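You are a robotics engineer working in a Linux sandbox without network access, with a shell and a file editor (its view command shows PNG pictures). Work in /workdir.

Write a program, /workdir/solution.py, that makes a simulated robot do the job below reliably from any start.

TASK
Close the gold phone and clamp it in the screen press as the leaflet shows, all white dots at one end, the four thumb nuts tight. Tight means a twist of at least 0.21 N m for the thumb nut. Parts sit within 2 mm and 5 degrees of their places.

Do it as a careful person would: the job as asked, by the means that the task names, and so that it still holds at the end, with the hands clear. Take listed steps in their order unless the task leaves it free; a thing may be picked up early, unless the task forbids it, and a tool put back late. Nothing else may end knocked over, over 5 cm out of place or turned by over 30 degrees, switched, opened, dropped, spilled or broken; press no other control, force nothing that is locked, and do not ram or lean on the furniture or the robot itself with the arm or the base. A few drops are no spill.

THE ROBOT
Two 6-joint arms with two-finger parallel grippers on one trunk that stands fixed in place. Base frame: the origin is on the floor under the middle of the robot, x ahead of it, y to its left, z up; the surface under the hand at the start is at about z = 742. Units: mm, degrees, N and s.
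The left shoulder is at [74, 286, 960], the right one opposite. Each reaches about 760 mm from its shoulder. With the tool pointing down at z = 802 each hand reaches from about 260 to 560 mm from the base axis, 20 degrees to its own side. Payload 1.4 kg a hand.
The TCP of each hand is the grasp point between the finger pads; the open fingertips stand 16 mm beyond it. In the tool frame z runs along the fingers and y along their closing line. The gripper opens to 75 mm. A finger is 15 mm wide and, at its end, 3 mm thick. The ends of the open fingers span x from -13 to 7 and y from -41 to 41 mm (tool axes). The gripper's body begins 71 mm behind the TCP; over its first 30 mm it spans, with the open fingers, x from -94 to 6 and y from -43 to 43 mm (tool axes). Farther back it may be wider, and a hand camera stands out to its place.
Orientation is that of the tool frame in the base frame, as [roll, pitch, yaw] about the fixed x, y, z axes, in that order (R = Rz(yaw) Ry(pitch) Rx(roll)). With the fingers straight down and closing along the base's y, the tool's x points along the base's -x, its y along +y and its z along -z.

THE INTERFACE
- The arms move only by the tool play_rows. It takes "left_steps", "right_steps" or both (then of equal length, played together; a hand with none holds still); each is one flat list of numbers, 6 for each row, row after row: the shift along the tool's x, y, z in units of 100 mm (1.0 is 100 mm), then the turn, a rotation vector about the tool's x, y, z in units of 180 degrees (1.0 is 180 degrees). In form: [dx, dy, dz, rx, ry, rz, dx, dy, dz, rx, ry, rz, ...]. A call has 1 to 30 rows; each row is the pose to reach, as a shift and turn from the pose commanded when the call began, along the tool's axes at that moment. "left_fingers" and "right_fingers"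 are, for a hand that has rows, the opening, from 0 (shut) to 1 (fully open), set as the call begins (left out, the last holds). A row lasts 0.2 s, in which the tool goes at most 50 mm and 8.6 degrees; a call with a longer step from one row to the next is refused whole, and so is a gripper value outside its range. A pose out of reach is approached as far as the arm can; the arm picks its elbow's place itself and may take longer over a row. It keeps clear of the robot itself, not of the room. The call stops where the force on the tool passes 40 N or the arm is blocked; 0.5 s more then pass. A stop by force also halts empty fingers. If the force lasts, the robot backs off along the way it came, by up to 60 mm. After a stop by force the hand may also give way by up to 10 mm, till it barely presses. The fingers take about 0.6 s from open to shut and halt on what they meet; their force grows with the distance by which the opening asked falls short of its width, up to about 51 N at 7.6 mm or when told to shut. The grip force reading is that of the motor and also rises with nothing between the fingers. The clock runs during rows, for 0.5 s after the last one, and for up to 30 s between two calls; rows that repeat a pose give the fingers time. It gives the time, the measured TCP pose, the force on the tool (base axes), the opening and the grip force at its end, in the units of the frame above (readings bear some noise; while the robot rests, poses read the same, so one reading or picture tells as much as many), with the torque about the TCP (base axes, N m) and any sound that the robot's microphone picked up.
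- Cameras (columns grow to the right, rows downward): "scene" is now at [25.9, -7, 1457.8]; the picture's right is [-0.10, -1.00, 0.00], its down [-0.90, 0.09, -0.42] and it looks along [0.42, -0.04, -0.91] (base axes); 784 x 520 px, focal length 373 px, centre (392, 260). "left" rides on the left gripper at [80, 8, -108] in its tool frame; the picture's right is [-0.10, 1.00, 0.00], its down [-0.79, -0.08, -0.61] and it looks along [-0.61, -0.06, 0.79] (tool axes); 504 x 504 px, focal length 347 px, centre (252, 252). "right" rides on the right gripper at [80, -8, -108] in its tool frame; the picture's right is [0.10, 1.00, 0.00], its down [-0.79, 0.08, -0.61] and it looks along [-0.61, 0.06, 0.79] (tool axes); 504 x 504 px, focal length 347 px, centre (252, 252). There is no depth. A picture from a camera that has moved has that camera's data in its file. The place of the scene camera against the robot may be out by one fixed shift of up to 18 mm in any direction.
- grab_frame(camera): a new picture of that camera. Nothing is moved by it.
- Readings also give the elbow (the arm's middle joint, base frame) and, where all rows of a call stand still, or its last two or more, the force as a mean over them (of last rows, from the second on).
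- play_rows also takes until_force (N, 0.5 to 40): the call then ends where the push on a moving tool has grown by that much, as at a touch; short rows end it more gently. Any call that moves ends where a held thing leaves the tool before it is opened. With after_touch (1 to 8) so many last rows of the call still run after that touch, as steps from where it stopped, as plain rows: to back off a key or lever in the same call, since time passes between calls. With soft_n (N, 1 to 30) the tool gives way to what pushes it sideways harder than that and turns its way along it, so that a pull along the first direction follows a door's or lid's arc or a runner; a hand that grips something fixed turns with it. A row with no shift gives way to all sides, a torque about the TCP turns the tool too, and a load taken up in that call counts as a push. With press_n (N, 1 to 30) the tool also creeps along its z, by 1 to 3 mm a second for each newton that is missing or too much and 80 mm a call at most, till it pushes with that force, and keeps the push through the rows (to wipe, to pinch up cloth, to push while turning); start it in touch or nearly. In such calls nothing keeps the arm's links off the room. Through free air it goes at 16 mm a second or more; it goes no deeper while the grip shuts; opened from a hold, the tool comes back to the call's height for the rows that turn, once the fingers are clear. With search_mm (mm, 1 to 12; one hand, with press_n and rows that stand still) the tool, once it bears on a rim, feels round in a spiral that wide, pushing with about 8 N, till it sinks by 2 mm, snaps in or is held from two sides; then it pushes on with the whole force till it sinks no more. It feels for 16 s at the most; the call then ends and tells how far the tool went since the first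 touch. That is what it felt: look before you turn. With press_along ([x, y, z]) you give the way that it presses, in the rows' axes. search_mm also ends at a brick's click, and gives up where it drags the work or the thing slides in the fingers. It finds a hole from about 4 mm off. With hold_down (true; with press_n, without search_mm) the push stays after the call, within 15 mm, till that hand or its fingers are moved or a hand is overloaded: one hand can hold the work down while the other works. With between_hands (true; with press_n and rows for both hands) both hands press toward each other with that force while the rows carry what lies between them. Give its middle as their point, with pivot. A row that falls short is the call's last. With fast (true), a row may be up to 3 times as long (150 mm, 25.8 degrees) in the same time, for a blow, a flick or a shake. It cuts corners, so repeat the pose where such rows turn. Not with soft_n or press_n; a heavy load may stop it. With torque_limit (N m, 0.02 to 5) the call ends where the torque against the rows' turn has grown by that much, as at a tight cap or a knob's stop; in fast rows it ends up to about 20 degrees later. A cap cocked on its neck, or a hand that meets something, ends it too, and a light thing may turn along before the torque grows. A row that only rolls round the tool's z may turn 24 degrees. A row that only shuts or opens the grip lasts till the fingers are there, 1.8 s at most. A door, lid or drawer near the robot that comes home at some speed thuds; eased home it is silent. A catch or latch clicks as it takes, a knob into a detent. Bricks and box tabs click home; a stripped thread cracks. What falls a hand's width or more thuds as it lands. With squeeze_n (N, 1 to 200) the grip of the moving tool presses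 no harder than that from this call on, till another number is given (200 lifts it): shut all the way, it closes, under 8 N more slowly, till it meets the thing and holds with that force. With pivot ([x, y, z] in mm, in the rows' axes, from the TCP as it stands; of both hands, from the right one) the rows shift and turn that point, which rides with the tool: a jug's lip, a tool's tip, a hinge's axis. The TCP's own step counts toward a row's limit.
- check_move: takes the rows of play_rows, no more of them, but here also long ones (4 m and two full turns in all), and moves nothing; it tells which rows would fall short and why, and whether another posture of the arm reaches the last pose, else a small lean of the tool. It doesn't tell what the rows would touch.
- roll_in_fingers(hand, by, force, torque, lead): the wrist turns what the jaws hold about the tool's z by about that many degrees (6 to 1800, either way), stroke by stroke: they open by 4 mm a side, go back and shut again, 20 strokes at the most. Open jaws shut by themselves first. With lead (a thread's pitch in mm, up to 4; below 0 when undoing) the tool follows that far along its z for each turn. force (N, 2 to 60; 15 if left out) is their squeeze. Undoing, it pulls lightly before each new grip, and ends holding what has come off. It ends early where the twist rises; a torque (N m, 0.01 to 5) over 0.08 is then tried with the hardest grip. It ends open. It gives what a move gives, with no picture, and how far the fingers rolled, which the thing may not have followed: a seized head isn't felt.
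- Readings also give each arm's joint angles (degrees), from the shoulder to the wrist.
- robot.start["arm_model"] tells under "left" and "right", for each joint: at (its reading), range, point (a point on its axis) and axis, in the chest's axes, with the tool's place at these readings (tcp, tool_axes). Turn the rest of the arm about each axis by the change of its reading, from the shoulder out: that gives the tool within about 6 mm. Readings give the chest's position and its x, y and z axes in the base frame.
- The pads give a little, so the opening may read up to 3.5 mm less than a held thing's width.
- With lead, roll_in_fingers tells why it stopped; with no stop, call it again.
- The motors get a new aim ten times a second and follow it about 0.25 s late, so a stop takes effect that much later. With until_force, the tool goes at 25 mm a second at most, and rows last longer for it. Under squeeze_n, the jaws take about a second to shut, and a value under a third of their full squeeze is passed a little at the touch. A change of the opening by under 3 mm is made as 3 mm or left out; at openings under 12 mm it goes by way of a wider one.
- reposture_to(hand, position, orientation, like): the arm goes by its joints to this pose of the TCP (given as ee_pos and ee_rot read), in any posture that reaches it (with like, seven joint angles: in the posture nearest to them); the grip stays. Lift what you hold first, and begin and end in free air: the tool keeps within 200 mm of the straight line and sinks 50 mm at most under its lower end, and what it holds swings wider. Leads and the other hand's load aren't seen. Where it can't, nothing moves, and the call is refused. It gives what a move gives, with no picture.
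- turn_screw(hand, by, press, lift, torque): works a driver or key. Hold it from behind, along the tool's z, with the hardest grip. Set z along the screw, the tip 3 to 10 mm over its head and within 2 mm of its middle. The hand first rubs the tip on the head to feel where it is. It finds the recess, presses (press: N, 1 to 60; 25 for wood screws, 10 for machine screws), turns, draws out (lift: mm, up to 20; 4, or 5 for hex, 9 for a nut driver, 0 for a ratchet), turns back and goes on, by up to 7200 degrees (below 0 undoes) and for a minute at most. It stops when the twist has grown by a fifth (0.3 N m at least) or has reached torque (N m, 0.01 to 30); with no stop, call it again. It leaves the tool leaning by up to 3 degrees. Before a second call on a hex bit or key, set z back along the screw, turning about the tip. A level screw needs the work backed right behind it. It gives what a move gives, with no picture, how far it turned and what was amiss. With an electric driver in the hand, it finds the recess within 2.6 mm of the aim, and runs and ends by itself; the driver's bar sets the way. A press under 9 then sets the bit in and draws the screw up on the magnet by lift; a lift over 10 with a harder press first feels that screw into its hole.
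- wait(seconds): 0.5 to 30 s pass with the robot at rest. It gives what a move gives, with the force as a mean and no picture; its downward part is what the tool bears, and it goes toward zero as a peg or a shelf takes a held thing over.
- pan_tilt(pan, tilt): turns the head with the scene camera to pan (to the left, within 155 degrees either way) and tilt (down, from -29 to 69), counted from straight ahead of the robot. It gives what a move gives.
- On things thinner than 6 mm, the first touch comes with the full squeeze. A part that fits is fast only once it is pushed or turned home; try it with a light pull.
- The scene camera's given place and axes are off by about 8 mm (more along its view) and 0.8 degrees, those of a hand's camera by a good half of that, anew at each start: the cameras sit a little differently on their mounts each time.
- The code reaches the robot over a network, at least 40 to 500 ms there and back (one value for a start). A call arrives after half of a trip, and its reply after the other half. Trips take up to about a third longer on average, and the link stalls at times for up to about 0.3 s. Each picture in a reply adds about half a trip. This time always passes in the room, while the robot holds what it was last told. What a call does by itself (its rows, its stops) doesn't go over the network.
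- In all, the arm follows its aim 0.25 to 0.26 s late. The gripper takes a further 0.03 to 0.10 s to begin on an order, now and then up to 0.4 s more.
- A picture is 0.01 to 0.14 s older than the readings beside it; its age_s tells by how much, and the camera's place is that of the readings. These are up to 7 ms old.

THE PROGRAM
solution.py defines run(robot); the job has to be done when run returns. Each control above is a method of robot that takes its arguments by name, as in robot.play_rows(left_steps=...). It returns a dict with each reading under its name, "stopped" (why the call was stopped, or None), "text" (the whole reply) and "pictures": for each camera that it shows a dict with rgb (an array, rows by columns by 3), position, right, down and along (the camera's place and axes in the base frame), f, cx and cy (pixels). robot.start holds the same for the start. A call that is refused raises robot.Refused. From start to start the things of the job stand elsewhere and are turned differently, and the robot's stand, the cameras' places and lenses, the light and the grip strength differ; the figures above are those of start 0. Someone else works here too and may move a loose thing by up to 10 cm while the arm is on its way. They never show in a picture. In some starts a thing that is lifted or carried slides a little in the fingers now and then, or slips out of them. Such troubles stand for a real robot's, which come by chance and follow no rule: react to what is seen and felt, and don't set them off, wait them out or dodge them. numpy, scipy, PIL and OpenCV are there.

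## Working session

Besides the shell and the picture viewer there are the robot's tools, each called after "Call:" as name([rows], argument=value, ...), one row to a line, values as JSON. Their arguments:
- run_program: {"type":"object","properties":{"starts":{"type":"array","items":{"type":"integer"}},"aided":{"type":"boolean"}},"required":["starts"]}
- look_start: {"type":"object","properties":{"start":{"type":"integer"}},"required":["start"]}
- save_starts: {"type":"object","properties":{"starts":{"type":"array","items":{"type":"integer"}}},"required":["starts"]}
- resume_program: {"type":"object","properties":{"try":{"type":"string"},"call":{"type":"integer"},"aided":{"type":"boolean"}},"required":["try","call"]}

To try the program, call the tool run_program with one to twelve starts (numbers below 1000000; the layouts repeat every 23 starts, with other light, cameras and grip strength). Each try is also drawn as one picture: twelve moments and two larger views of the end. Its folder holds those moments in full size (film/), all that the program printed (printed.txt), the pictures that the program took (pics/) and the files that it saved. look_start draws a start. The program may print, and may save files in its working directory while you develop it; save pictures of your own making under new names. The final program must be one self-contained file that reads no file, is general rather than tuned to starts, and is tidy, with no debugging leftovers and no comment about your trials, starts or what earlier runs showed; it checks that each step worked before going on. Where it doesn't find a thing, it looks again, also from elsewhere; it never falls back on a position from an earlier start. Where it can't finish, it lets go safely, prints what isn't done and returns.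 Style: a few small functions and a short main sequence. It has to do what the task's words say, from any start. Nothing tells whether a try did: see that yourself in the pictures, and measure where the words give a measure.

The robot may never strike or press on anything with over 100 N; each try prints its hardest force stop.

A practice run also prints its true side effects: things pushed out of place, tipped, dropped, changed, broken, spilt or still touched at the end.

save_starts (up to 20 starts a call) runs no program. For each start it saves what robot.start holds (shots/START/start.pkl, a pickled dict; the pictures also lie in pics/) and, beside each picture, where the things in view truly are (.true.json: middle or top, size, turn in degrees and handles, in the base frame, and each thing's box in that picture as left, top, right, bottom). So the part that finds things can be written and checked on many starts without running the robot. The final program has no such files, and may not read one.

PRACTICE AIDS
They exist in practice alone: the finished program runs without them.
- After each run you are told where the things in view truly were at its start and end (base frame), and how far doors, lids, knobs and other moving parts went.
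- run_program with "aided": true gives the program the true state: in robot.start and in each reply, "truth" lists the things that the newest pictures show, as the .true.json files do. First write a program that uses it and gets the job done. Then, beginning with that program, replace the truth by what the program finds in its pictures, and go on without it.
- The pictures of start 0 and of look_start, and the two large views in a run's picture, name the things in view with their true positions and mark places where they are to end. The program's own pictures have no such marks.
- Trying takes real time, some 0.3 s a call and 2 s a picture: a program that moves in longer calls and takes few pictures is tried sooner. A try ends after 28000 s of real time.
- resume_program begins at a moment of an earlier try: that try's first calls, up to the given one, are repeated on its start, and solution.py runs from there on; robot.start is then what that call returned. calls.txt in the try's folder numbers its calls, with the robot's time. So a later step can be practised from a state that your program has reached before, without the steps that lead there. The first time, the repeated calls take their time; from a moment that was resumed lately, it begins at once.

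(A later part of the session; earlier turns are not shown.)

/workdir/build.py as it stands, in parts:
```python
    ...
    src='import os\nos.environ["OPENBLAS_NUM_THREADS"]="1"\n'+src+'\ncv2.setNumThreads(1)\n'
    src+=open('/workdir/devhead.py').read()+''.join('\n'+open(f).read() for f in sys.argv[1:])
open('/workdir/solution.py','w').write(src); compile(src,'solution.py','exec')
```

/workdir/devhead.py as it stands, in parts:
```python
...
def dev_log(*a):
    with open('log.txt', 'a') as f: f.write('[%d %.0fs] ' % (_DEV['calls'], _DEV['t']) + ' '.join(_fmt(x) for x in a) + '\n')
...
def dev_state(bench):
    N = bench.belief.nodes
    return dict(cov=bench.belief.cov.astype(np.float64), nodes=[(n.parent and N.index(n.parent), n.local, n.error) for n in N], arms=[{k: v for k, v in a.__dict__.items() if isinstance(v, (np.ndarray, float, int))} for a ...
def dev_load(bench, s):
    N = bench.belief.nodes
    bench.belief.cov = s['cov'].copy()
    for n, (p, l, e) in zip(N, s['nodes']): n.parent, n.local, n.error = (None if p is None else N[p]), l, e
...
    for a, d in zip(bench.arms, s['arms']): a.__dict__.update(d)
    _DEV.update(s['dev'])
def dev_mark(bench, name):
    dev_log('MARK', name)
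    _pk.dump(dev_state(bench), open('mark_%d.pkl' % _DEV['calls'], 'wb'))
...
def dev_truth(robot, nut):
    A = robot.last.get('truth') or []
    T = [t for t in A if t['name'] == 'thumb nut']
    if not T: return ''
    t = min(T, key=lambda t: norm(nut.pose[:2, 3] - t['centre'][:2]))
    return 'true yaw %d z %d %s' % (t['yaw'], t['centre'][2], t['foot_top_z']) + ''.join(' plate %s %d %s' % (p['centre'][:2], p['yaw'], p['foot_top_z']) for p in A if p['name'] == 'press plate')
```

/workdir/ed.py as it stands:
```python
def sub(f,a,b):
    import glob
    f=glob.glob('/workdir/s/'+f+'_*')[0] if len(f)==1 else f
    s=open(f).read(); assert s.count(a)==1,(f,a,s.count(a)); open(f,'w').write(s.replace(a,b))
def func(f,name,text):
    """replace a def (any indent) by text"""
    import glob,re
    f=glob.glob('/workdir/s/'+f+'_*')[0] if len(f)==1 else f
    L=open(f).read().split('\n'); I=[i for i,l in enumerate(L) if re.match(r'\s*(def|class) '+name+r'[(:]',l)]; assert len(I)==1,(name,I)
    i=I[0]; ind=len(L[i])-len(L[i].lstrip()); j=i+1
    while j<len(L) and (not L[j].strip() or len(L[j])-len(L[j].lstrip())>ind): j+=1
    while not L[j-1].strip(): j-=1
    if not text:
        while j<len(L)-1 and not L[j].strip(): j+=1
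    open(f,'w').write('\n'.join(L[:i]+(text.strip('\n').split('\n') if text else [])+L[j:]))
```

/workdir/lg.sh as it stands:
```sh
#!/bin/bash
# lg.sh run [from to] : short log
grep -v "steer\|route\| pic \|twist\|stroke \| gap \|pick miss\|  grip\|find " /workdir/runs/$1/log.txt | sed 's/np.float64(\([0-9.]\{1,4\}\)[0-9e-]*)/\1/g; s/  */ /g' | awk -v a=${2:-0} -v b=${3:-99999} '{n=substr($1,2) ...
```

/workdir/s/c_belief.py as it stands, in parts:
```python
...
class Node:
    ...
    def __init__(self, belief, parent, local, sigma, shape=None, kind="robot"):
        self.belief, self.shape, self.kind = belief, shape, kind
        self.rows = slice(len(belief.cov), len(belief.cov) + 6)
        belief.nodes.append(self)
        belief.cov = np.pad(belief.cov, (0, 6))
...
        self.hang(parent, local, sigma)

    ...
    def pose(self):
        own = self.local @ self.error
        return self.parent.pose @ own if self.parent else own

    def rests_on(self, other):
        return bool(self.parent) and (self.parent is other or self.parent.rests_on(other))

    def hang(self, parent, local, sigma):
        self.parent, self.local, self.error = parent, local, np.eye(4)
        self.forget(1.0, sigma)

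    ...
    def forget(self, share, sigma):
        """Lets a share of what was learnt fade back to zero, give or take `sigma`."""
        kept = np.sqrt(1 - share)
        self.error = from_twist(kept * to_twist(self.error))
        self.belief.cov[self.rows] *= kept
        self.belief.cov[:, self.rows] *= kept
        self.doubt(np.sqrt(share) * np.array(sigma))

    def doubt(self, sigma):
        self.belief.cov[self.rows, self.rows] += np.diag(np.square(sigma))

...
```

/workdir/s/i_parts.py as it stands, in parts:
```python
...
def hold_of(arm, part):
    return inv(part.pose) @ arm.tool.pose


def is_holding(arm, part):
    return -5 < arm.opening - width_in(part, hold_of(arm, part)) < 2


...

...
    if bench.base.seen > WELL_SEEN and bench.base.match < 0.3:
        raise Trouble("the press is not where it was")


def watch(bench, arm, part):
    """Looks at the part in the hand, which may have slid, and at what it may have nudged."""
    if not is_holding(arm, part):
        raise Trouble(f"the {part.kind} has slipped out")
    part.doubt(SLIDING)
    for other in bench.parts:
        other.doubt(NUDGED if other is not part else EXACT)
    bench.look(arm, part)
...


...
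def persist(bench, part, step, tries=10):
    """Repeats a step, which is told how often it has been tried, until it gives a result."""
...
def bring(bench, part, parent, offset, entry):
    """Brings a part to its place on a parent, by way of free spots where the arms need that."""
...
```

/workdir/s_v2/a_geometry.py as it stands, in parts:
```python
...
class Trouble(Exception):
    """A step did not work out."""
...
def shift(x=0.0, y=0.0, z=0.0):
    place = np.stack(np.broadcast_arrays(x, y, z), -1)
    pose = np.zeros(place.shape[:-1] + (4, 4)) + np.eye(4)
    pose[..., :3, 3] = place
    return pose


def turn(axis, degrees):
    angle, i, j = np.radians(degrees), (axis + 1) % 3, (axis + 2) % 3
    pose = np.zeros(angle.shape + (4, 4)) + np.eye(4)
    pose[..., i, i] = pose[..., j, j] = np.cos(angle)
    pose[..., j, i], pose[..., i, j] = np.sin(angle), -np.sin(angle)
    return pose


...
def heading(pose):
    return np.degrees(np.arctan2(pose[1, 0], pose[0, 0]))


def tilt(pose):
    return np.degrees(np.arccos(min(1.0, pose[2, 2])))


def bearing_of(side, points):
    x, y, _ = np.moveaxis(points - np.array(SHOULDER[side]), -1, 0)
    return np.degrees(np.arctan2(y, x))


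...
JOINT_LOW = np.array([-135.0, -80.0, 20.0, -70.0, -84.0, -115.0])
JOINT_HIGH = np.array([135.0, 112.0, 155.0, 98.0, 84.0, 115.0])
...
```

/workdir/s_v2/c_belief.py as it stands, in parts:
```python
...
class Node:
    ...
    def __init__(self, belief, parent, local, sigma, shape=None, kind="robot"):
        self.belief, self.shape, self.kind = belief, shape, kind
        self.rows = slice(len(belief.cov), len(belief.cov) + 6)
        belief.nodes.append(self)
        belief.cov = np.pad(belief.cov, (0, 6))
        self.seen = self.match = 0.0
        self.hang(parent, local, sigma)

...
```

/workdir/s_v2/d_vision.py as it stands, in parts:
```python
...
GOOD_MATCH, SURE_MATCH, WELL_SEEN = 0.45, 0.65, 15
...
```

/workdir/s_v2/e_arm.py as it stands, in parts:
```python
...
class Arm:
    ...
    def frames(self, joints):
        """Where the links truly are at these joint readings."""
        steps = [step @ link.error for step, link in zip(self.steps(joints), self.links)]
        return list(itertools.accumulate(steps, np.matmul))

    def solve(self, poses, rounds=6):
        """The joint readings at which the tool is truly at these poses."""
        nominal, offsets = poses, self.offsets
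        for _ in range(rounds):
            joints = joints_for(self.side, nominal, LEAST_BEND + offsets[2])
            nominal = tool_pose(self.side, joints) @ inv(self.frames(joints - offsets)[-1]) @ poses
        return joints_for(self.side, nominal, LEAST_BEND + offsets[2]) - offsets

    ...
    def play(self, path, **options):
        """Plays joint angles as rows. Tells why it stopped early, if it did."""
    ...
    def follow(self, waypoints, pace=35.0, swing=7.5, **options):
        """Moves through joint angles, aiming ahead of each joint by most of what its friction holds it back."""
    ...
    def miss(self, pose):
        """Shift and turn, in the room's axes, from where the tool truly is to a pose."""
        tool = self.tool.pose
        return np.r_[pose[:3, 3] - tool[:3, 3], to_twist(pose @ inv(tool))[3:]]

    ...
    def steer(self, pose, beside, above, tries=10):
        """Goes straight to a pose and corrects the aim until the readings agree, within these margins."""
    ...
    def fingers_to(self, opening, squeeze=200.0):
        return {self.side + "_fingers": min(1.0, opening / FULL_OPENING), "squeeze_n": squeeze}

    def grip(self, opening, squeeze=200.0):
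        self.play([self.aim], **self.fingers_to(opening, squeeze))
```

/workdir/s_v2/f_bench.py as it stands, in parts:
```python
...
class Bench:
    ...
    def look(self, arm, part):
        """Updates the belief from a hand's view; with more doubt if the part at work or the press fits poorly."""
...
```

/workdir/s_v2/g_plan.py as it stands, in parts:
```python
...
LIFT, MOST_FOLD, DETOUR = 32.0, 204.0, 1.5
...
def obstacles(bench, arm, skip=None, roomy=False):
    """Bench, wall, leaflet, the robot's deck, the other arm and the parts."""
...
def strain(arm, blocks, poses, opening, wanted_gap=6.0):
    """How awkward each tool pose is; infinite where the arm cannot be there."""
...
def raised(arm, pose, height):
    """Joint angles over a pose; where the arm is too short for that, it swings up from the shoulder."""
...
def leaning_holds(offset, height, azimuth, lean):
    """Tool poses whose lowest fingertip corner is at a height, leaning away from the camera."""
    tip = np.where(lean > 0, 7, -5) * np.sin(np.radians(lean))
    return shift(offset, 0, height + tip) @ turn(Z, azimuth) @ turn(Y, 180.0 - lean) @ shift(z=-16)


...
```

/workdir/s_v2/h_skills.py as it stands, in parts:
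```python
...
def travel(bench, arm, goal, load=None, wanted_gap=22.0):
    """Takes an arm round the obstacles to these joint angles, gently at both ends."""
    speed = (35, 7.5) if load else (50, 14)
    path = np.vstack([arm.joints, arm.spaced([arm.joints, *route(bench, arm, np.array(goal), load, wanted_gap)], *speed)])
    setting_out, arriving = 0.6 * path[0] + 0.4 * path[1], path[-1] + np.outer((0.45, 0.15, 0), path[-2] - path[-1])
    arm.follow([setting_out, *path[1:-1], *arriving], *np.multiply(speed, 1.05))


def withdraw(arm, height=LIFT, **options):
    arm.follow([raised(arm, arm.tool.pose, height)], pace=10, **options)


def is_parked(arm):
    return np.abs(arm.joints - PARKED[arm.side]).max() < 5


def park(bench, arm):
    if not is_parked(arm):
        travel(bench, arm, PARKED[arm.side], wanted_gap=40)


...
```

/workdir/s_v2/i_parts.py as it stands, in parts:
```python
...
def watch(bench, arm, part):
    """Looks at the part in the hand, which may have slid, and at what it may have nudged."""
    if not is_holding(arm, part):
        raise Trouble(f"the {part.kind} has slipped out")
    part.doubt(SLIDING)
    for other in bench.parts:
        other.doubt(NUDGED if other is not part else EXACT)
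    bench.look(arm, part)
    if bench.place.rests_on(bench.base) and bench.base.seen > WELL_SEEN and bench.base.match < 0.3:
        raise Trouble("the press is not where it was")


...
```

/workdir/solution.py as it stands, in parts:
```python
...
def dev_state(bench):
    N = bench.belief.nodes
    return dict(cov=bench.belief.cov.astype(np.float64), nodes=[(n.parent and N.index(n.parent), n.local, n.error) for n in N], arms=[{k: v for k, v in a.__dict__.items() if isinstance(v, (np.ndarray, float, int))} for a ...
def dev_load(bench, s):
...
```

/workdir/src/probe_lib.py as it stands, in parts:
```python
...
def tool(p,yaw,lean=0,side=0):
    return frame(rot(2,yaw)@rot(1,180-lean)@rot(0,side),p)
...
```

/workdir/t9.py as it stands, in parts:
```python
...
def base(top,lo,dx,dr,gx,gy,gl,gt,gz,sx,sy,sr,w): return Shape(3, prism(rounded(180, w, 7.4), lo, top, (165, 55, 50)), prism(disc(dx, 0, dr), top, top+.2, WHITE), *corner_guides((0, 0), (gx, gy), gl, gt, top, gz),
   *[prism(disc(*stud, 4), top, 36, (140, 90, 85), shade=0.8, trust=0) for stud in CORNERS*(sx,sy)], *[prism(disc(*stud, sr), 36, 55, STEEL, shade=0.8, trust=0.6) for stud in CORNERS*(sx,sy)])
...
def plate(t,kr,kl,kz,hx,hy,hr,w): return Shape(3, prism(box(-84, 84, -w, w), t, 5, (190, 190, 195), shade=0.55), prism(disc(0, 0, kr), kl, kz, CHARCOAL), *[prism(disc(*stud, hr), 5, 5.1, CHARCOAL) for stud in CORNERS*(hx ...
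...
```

View /workdir/pics/m.png

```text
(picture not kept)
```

```bash
cd /workdir && cp -r s s_v2
cat > s/j_nuts.py <<'E'


# ---------------------------------------------------------------- thumb nuts

PITCH, THREAD_START, NEARLY_HOME = 1.25, 48.5, 6 * 360 - 15
NUT_OPENING, NUT_CORNERS, STROKE_STEP = 42.0, 26.0, 7.5
TIGHT = 0.48


def plan_strokes(bench, nut, spans):
    """The arm and its holds round a nut, clockwise, that make the longest and easiest stroke of these."""
    options = []
    for arm, lean in itertools.product(bench.arms, (8.0, 16.0, 24.0, 32.0)):
        azimuths = bearing_of(arm.side, nut.pose[:3, 3]) - heading(nut.pose) - STROKE_STEP * np.arange(-15, 16)
        holds = leaning_holds(0.0, 5.0, azimuths, lean)
        cost = strain(arm, obstacles(bench, arm, nut), nut.pose @ holds, NUT_OPENING, 10) + 0.3 * is_parked(arm)
        options += [((1 + cost[a:a + count + 1].mean() + lean / 60) / count, arm, holds[a:a + count + 1])
                    for count in np.int64(np.divide(spans, STROKE_STEP)) for a in range(len(cost) - count)]
    cost, arm, holds = min(options, key=lambda option: option[0])
    dev_log("strokes", cost, arm.side, len(holds), 180 - tilt(holds[0]))  #DEV
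    if not np.isfinite(cost):
        raise Trouble("a nut cannot be reached")
    return arm, holds


def reach_nut(bench, arm, nut, hold):
    park(bench, arm.other)
    if abs(arm.opening - NUT_OPENING) > 3:
        arm.grip(NUT_OPENING)
    travel(bench, arm, raised(arm, nut.pose @ hold, LIFT))
    bench.base.doubt((1, 1, 0, 0, 0, 1))
    bench.look(arm, nut)
    check_press(bench)
    arm.steer(nut.pose @ hold, 2, 1.5)


def wind(nut, degrees):
    nut.wound += degrees
    nut.local = nut.local @ shift(z=-PITCH * degrees / 360)


def turned_since(arm, start):
    return (10 - heading(arm.tool.pose @ inv(start))) % 360 - 10


def stroke(arm, nut, degrees):
    """Grips a nut lightly and turns it clockwise; the first stroke presses it onto the thread."""
    start, (swing, press) = arm.tool.pose, (23, 1) if nut.wound else (12, 3)
    angles = np.linspace(0, -degrees - 1, int(degrees / swing) + 2)[1:]
    path = arm.solve(shift(z=-press) @ nut.pose @ turn(Z, angles) @ hold_of(arm, nut))
    try:
        arm.follow(np.clip(path, JOINT_LOW, JOINT_HIGH), 60, swing + 1, **arm.fingers_to(0, 20))
    finally:
        wind(nut, turned_since(arm, start) * is_holding(arm, nut))
        dev_log("stroke", degrees, nut.wound, arm.opening, arm.twist, arm.miss(arm.frames(path[-1])[-1]), dev_truth(arm.robot, nut))  #DEV
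    if not is_holding(arm, nut):
        raise Trouble("a nut was not gripped")


def swing_back(arm, nut, holds):
    path = arm.solve(shift(z=1) @ nut.pose @ holds[::3])
    arm.follow(path[path[:, 5] < max(arm.joints[5] - 5, path[1, 5])][::-1], 60, 24, **arm.fingers_to(NUT_OPENING))
    arm.steer(nut.pose @ holds[0], 2.5, 2)


def check_height(bench, arm, nut):
    """Takes back counted turns which a nut is seen not to have made."""
    nut.forget(1.0, (0.1, 0.1, 1.5, 0.1, 0.1, 0.1))
    bench.look(arm, nut)
    behind = nut.error[2, 3]
    dev_log("  behind", behind, nut.match)  #DEV
    nut.forget(1.0, (0.1, 0.1, 0.3, 0.1, 0.1, 0.1))
    if behind > 1.5:
        wind(nut, -min(nut.wound, (behind - 0.7) * 360 / PITCH))


def run_down(bench, nut):
    """Winds a nut down until it is nearly home. Any farther, and it would tilt the plate."""
    arm, holds = plan_strokes(bench, nut, (45, 90, 135, 180, 225))
    reach_nut(bench, arm, nut, holds[0])
    for _ in range(60):
        stroke(arm, nut, np.clip(NEARLY_HOME - nut.wound, 5, STROKE_STEP * (len(holds) - 1)))
        if nut.wound > NEARLY_HOME - 12:
            check_height(bench, arm, nut)
        if nut.wound > NEARLY_HOME - 12:
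            withdraw(arm, **arm.fingers_to(NUT_OPENING))
            return True
        swing_back(arm, nut, holds)
    raise Trouble("a nut does not run down")


def grip_flats(arm, nut, holds):
    """Takes the hardest grip, a little farther round if the fingers met the nut's corners."""
    arm.grip(0)
    if arm.opening > NUT_CORNERS:
        arm.follow([arm.solve(nut.pose @ holds[3])], **arm.fingers_to(NUT_OPENING))
        arm.grip(0)
    if not is_holding(arm, nut):
        raise Trouble("a nut was not gripped")


def tighten(bench, nut, most):
    """Turns a nut in small steps until the wrist feels it tight, by `most` degrees at most. Tells how far."""
    arm, holds = plan_strokes(bench, nut, (45, max(45, most + 30)))
    reach_nut(bench, arm, nut, holds[0])
    grip_flats(arm, nut, holds)
    start, hold, angle = arm.tool.pose, hold_of(arm, nut), 0.0
    while arm.twist < TIGHT and angle < min(most, STROKE_STEP * (len(holds) - 4)):
        angle += 0.6 + 5 * (TIGHT - max(arm.twist, 0))
        arm.play([arm.solve(nut.pose @ turn(Z, -angle) @ hold)])
        dev_log("  twist", arm.twist, heading(arm.tool.pose), arm.opening, arm.robot.last[arm.side + "_finger_force"], dev_truth(arm.robot, nut))  #DEV
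    turned = turned_since(arm, start)
    dev_log("tightened", turned, arm.twist, arm.opening)  #DEV
    withdraw(arm, **arm.fingers_to(NUT_OPENING))
    dev_mark(bench, "tight")  #DEV
    return max(turned, 1.0)


def fit_nut(bench, nut, stud):
    bring(bench, nut, bench.base, (*stud, THREAD_START), 7)
    nut.hang(bench.base, shift(*stud, THREAD_START), (0.1, 0.1, 0.3, 0.1, 0.1, 0.1))
    persist(bench, bench.base, lambda _: run_down(bench, nut), 4)
    dev_mark(bench, "run down")  #DEV


def tighten_all(bench, nuts):
    """Tightens the nuts crosswise, a little at a time, until a whole round finds each one tight."""
    for most in (15, 22.5, 30, 45, 60, 60, 60, 60):
        if max(persist(bench, bench.base, lambda _: tighten(bench, nut, most), 4) for nut in nuts) < 6:
            return
    raise Trouble("the nuts do not stay tight")
E
python3 - <<'E'
from ed import *
sub('c','self.seen = self.match = 0.0','self.seen = self.match = self.wound = 0.0')
sub('i','''    if bench.place.rests_on(bench.base) and bench.base.seen > WELL_SEEN and bench.base.match < 0.3:
        raise Trouble("the press is not where it was")
''','''    if bench.place.rests_on(bench.base):
        check_press(bench)
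''')
sub('i','''def watch(''','''def check_press(bench):
    if bench.base.seen > WELL_SEEN and bench.base.match < 0.3:
        raise Trouble("the press is not where it was")


def watch(''')
sub('/workdir/devhead.py',"dev=dict(_DEV))","dev=dict(_DEV), wound=[n.wound for n in N])")
sub('/workdir/devhead.py',"    for a, d in zip(bench.arms","    for n, w in zip(N, s.get('wound', [])): n.wound = w\n    for a, d in zip(bench.arms")
E
./lg.sh 023_start1 240 545 | grep -v "second look\|held"
```

```text
[252 403s] misfit pad [ 0.76 -0.34 -0.59 -0.4 0.13 -0.15] 0.99
[255 406s] misfit pad [ 0.7 -0.94 -0.22 -0.07 0.06 -0.23] 1.00
[255 406s] MARK pad
[255 406s] plan plate left direct off 0 az 90 lean 0 0.01 0.03 0.04 [12. 38. 91. 50. -1. 58.] [-9. 52. 56. 71. -1. 93.]
[286 448s] misfit plate [ 0.04 -1.03 0.63 0.08 -0.02 0. ] 0.79
[289 451s] misfit plate [-0.29 -0.47 0.97 0.19 0.06 0.1 ] 0.89
[289 451s] MARK plate
[289 451s] plan nut left direct off -6 az 165 lean 24 0.19 0.26 0.48 [-30. 56. 59. 41. -5. -10.] [ 0. 56. 47. 52. -3. -3.]
[312 484s] misfit nut [ 0.58 0.01 0.3 0.15 -0.17 -0. ] 0.85
[315 487s] misfit nut [ 0.91 -0.35 0.67 0.01 -0.36 -0.02] 0.92
[315 487s] MARK nut
[315 487s] strokes 0.10 left 19 32.00
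[362 608s] MARK run down
[362 608s] plan nut left direct off -0 az 120 lean 0 0.01 0.01 0.02 [ -1. 18. 128. 34. -1. 62.] [-14. 41. 75. 64. -1. 58.]
[367 615s] TROUBLE the nut is not where it was
[367 615s] MARK trouble
[370 620s] plan nut left direct off -2 az 180 lean 8 0.01 0.01 0.02 [ -2. 22. 120. 29. -0. 6.] [-9. 37. 80. 54. -0. 3.]
[392 649s] misfit nut [ 0.53 -0.1 -0.47 -0.38 0.15 0.19] 0.77
[395 653s] misfit nut [ 0.8 -0.35 -0.4 -0.33 0.1 0.18] 0.91
[395 653s] MARK nut
[395 653s] strokes 0.04 left 31 8.00
[426 736s] MARK run down
[426 736s] plan nut left direct off -7 az 150 lean 32 0.41 0.01 1.33 [-35. 73. 26. 47. -1. 0.] [ 7. 23. 108. 18. 8. 16.]
[429 740s] TROUBLE the nut is not where it was
[429 740s] MARK trouble
[436 753s] plan nut left direct off -7 az 150 lean 32 0.41 0.01 1.37 [-34. 74. 26. 48. 1. 4.] [ 7. 23. 108. 18. 8. 16.]
[439 760s] TROUBLE the nut is not where it was
[439 760s] MARK trouble
[446 773s] plan nut left direct off -10 az 165 lean 40 0.41 0.01 1.47 [-36. 64. 48. 27. -6. -6.] [ 4. 19. 118. 2. -1. 1.]
[475 815s] misfit nut [ 1.02 -0.32 0.12 0.08 0.06 -0.09] 0.78
[478 818s] misfit nut [ 1.16 -0.48 0.17 0.03 0. -0.13] 0.87
[478 818s] MARK nut
[478 818s] strokes 0.04 left 31 8.00
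[515 912s] MARK run down
[515 912s] plan nut left direct off -9 az 150 lean 40 0.76 0.23 1.49 [-22. 65. 46. 28. 7. 9.] [-9. 42. 80. 17. 1. 2.]
[542 948s] misfit nut [ 0.84 -0.79 0.01 -0.03 -0.27 0.15] 0.80
[545 952s] misfit nut [ 0.97 -1.14 0.26 -0.07 -0.45 0.08] 0.85
[545 952s] MARK nut
[545 952s] strokes 0.09 left 19 32.00
```

```bash
cd /workdir && ls && wc -l s/*.py && cat devhead.py && cat build.py
```

```text
G.json
ba.py
ba0.pkl
build.py
d2.py
dev.py
devhead.py
ed.py
errdata.py
fit.py
fl.sh
geo.py
jj.py
lg.sh
mont.py
nplot.py
nutturns.py
ny.py
pics
resume.txt
runs
s
s_v1
s_v2
shots
solution.py
src
start0
sv.py
t1.py
t10.py
t11.py
t12.py
t13.py
t2.py
t3.py
t4.py
t5.py
t6.py
t7.py
t8.py
t9.py
tab.py
tr.py
tt.py
tw.sh
x1.py
x2.py
x3.py
x4.py
x5.py
x6.py
x7.py
  114 s/a_geometry.py
  118 s/b_shapes.py
   69 s/c_belief.py
  272 s/d_vision.py
  158 s/e_arm.py
  122 s/f_bench.py
  211 s/g_plan.py
   91 s/h_skills.py
  198 s/i_parts.py
  131 s/j_nuts.py
   53 s/z_main.py
 1537 total


import pickle as _pk, time as _tm, os as _os
np.set_printoptions(precision=2, suppress=True, linewidth=200)
_DEV = dict(calls=0, pics=0, t=0.0, truth=None)
def _fmt(a):
    if isinstance(a, (float, np.floating)): return '%.2f' % a
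    return str(a)
def dev_log(*a):
    with open('log.txt', 'a') as f: f.write('[%d %.0fs] ' % (_DEV['calls'], _DEV['t']) + ' '.join(_fmt(x) for x in a) + '\n')
def dev_view(bench, view):
    dev_log('  pic', _DEV['pics'], ' '.join('%s:%.2f/%.0f' % (t.kind[:5], t.match, t.seen) for t in bench.scenery() if t.seen > 5 and (t.kind != 'robot' or t.parent is view.camera.parent)))
    with open('views.pkl', 'ab') as f:
        _pk.dump(dict(call=_DEV['calls'], pic=_DEV['pics'], camera=view.camera.pose, things=[(t.kind if t.kind != 'robot' else {id(PALM): 'palm', id(DECK): 'deck', id(FINGERS[1]): 'f1', id(FINGERS[-1]): 'f-1'}[id(t.shape)], t.pose, t.match, t.seen, bench.belief.nodes.index(t), t.parent and bench.belief.nodes.index(t.parent)) for t in bench.scenery()]), f)
def dev_state(bench):
    N = bench.belief.nodes
    return dict(cov=bench.belief.cov.astype(np.float64), nodes=[(n.parent and N.index(n.parent), n.local, n.error) for n in N], arms=[{k: v for k, v in a.__dict__.items() if isinstance(v, (np.ndarray, float, int))} for a in bench.arms], dev=dict(_DEV), wound=[n.wound for n in N])
def dev_load(bench, s):
    N = bench.belief.nodes
    bench.belief.cov = s['cov'].copy()
    for n, (p, l, e) in zip(N, s['nodes']): n.parent, n.local, n.error = (None if p is None else N[p]), l, e
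    for n, w in zip(N, s.get('wound', [])): n.wound = w
    for a, d in zip(bench.arms, s['arms']): a.__dict__.update(d)
    _DEV.update(s['dev'])
def dev_mark(bench, name):
    dev_log('MARK', name)
    _pk.dump(dev_state(bench), open('mark_%d.pkl' % _DEV['calls'], 'wb'))
class DevRobot:
    def __init__(s, robot):
        s._r, s.start, s.Refused = robot, robot.start, robot.Refused
        if robot.start.get('time_s'):
            s.start = {**_pk.load(open('/workdir/shots/0/start.pkl', 'rb')), 'time_s': 1}
        with open('calls.pkl', 'ab') as f: _pk.dump(('start', {}, dict(robot.start), 0), f)
    def __getattr__(s, name):
        def call(**kw):
            r = getattr(s._r, name)(**kw)
            _DEV['calls'] += 1; _DEV['t'] = r.get('time_s', _DEV['t']); _DEV['pics'] += name == 'grab_frame'
            s.last = r
            d = dict(r); d['pictures'] = {k: {**p, 'rgb': cv2.imencode('.png', p['rgb'], [cv2.IMWRITE_PNG_COMPRESSION, 1])[1]} for k, p in r.get('pictures', {}).items()}
            with open('calls.pkl', 'ab') as f: _pk.dump((name, kw, d, _DEV['calls']), f)
            if r.get('stopped'): dev_log('STOPPED', r['stopped'])
            for line in r.get('text', '').split('\n'):
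                if 'heard' in line or 'out of reach' in line: dev_log('TEXT', line[:300])
            return r
        return call

def dev_resume(bench, steps):
    if not bench.robot.start.get('time_s'): return False
    path, skip = open('/workdir/resume.txt').read().split()
    dev_load(bench, _pk.load(open(path, 'rb')))
    del steps[:len(steps) - _DEV['left'] + int(skip)]
    return True

def dev_truth(robot, nut):
    A = robot.last.get('truth') or []
    T = [t for t in A if t['name'] == 'thumb nut']
    if not T: return ''
    t = min(T, key=lambda t: norm(nut.pose[:2, 3] - t['centre'][:2]))
    return 'true yaw %d z %d %s' % (t['yaw'], t['centre'][2], t['foot_top_z']) + ''.join(' plate %s %d %s' % (p['centre'][:2], p['yaw'], p['foot_top_z']) for p in A if p['name'] == 'press plate')
"""build.py [final | extra files...]"""
import sys,glob
src=''.join(open(f).read() for f in sorted(glob.glob('/workdir/s/[a-z]_*.py')))
if sys.argv[1:]==['final']:
    src=''.join(l for l in src.splitlines(True) if '#DEV' not in l)
else:
    src='import os\nos.environ["OPENBLAS_NUM_THREADS"]="1"\n'+src+'\ncv2.setNumThreads(1)\n'
    src+=open('/workdir/devhead.py').read()+''.join('\n'+open(f).read() for f in sys.argv[1:])
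open('/workdir/solution.py','w').write(src); compile(src,'solution.py','exec')
```

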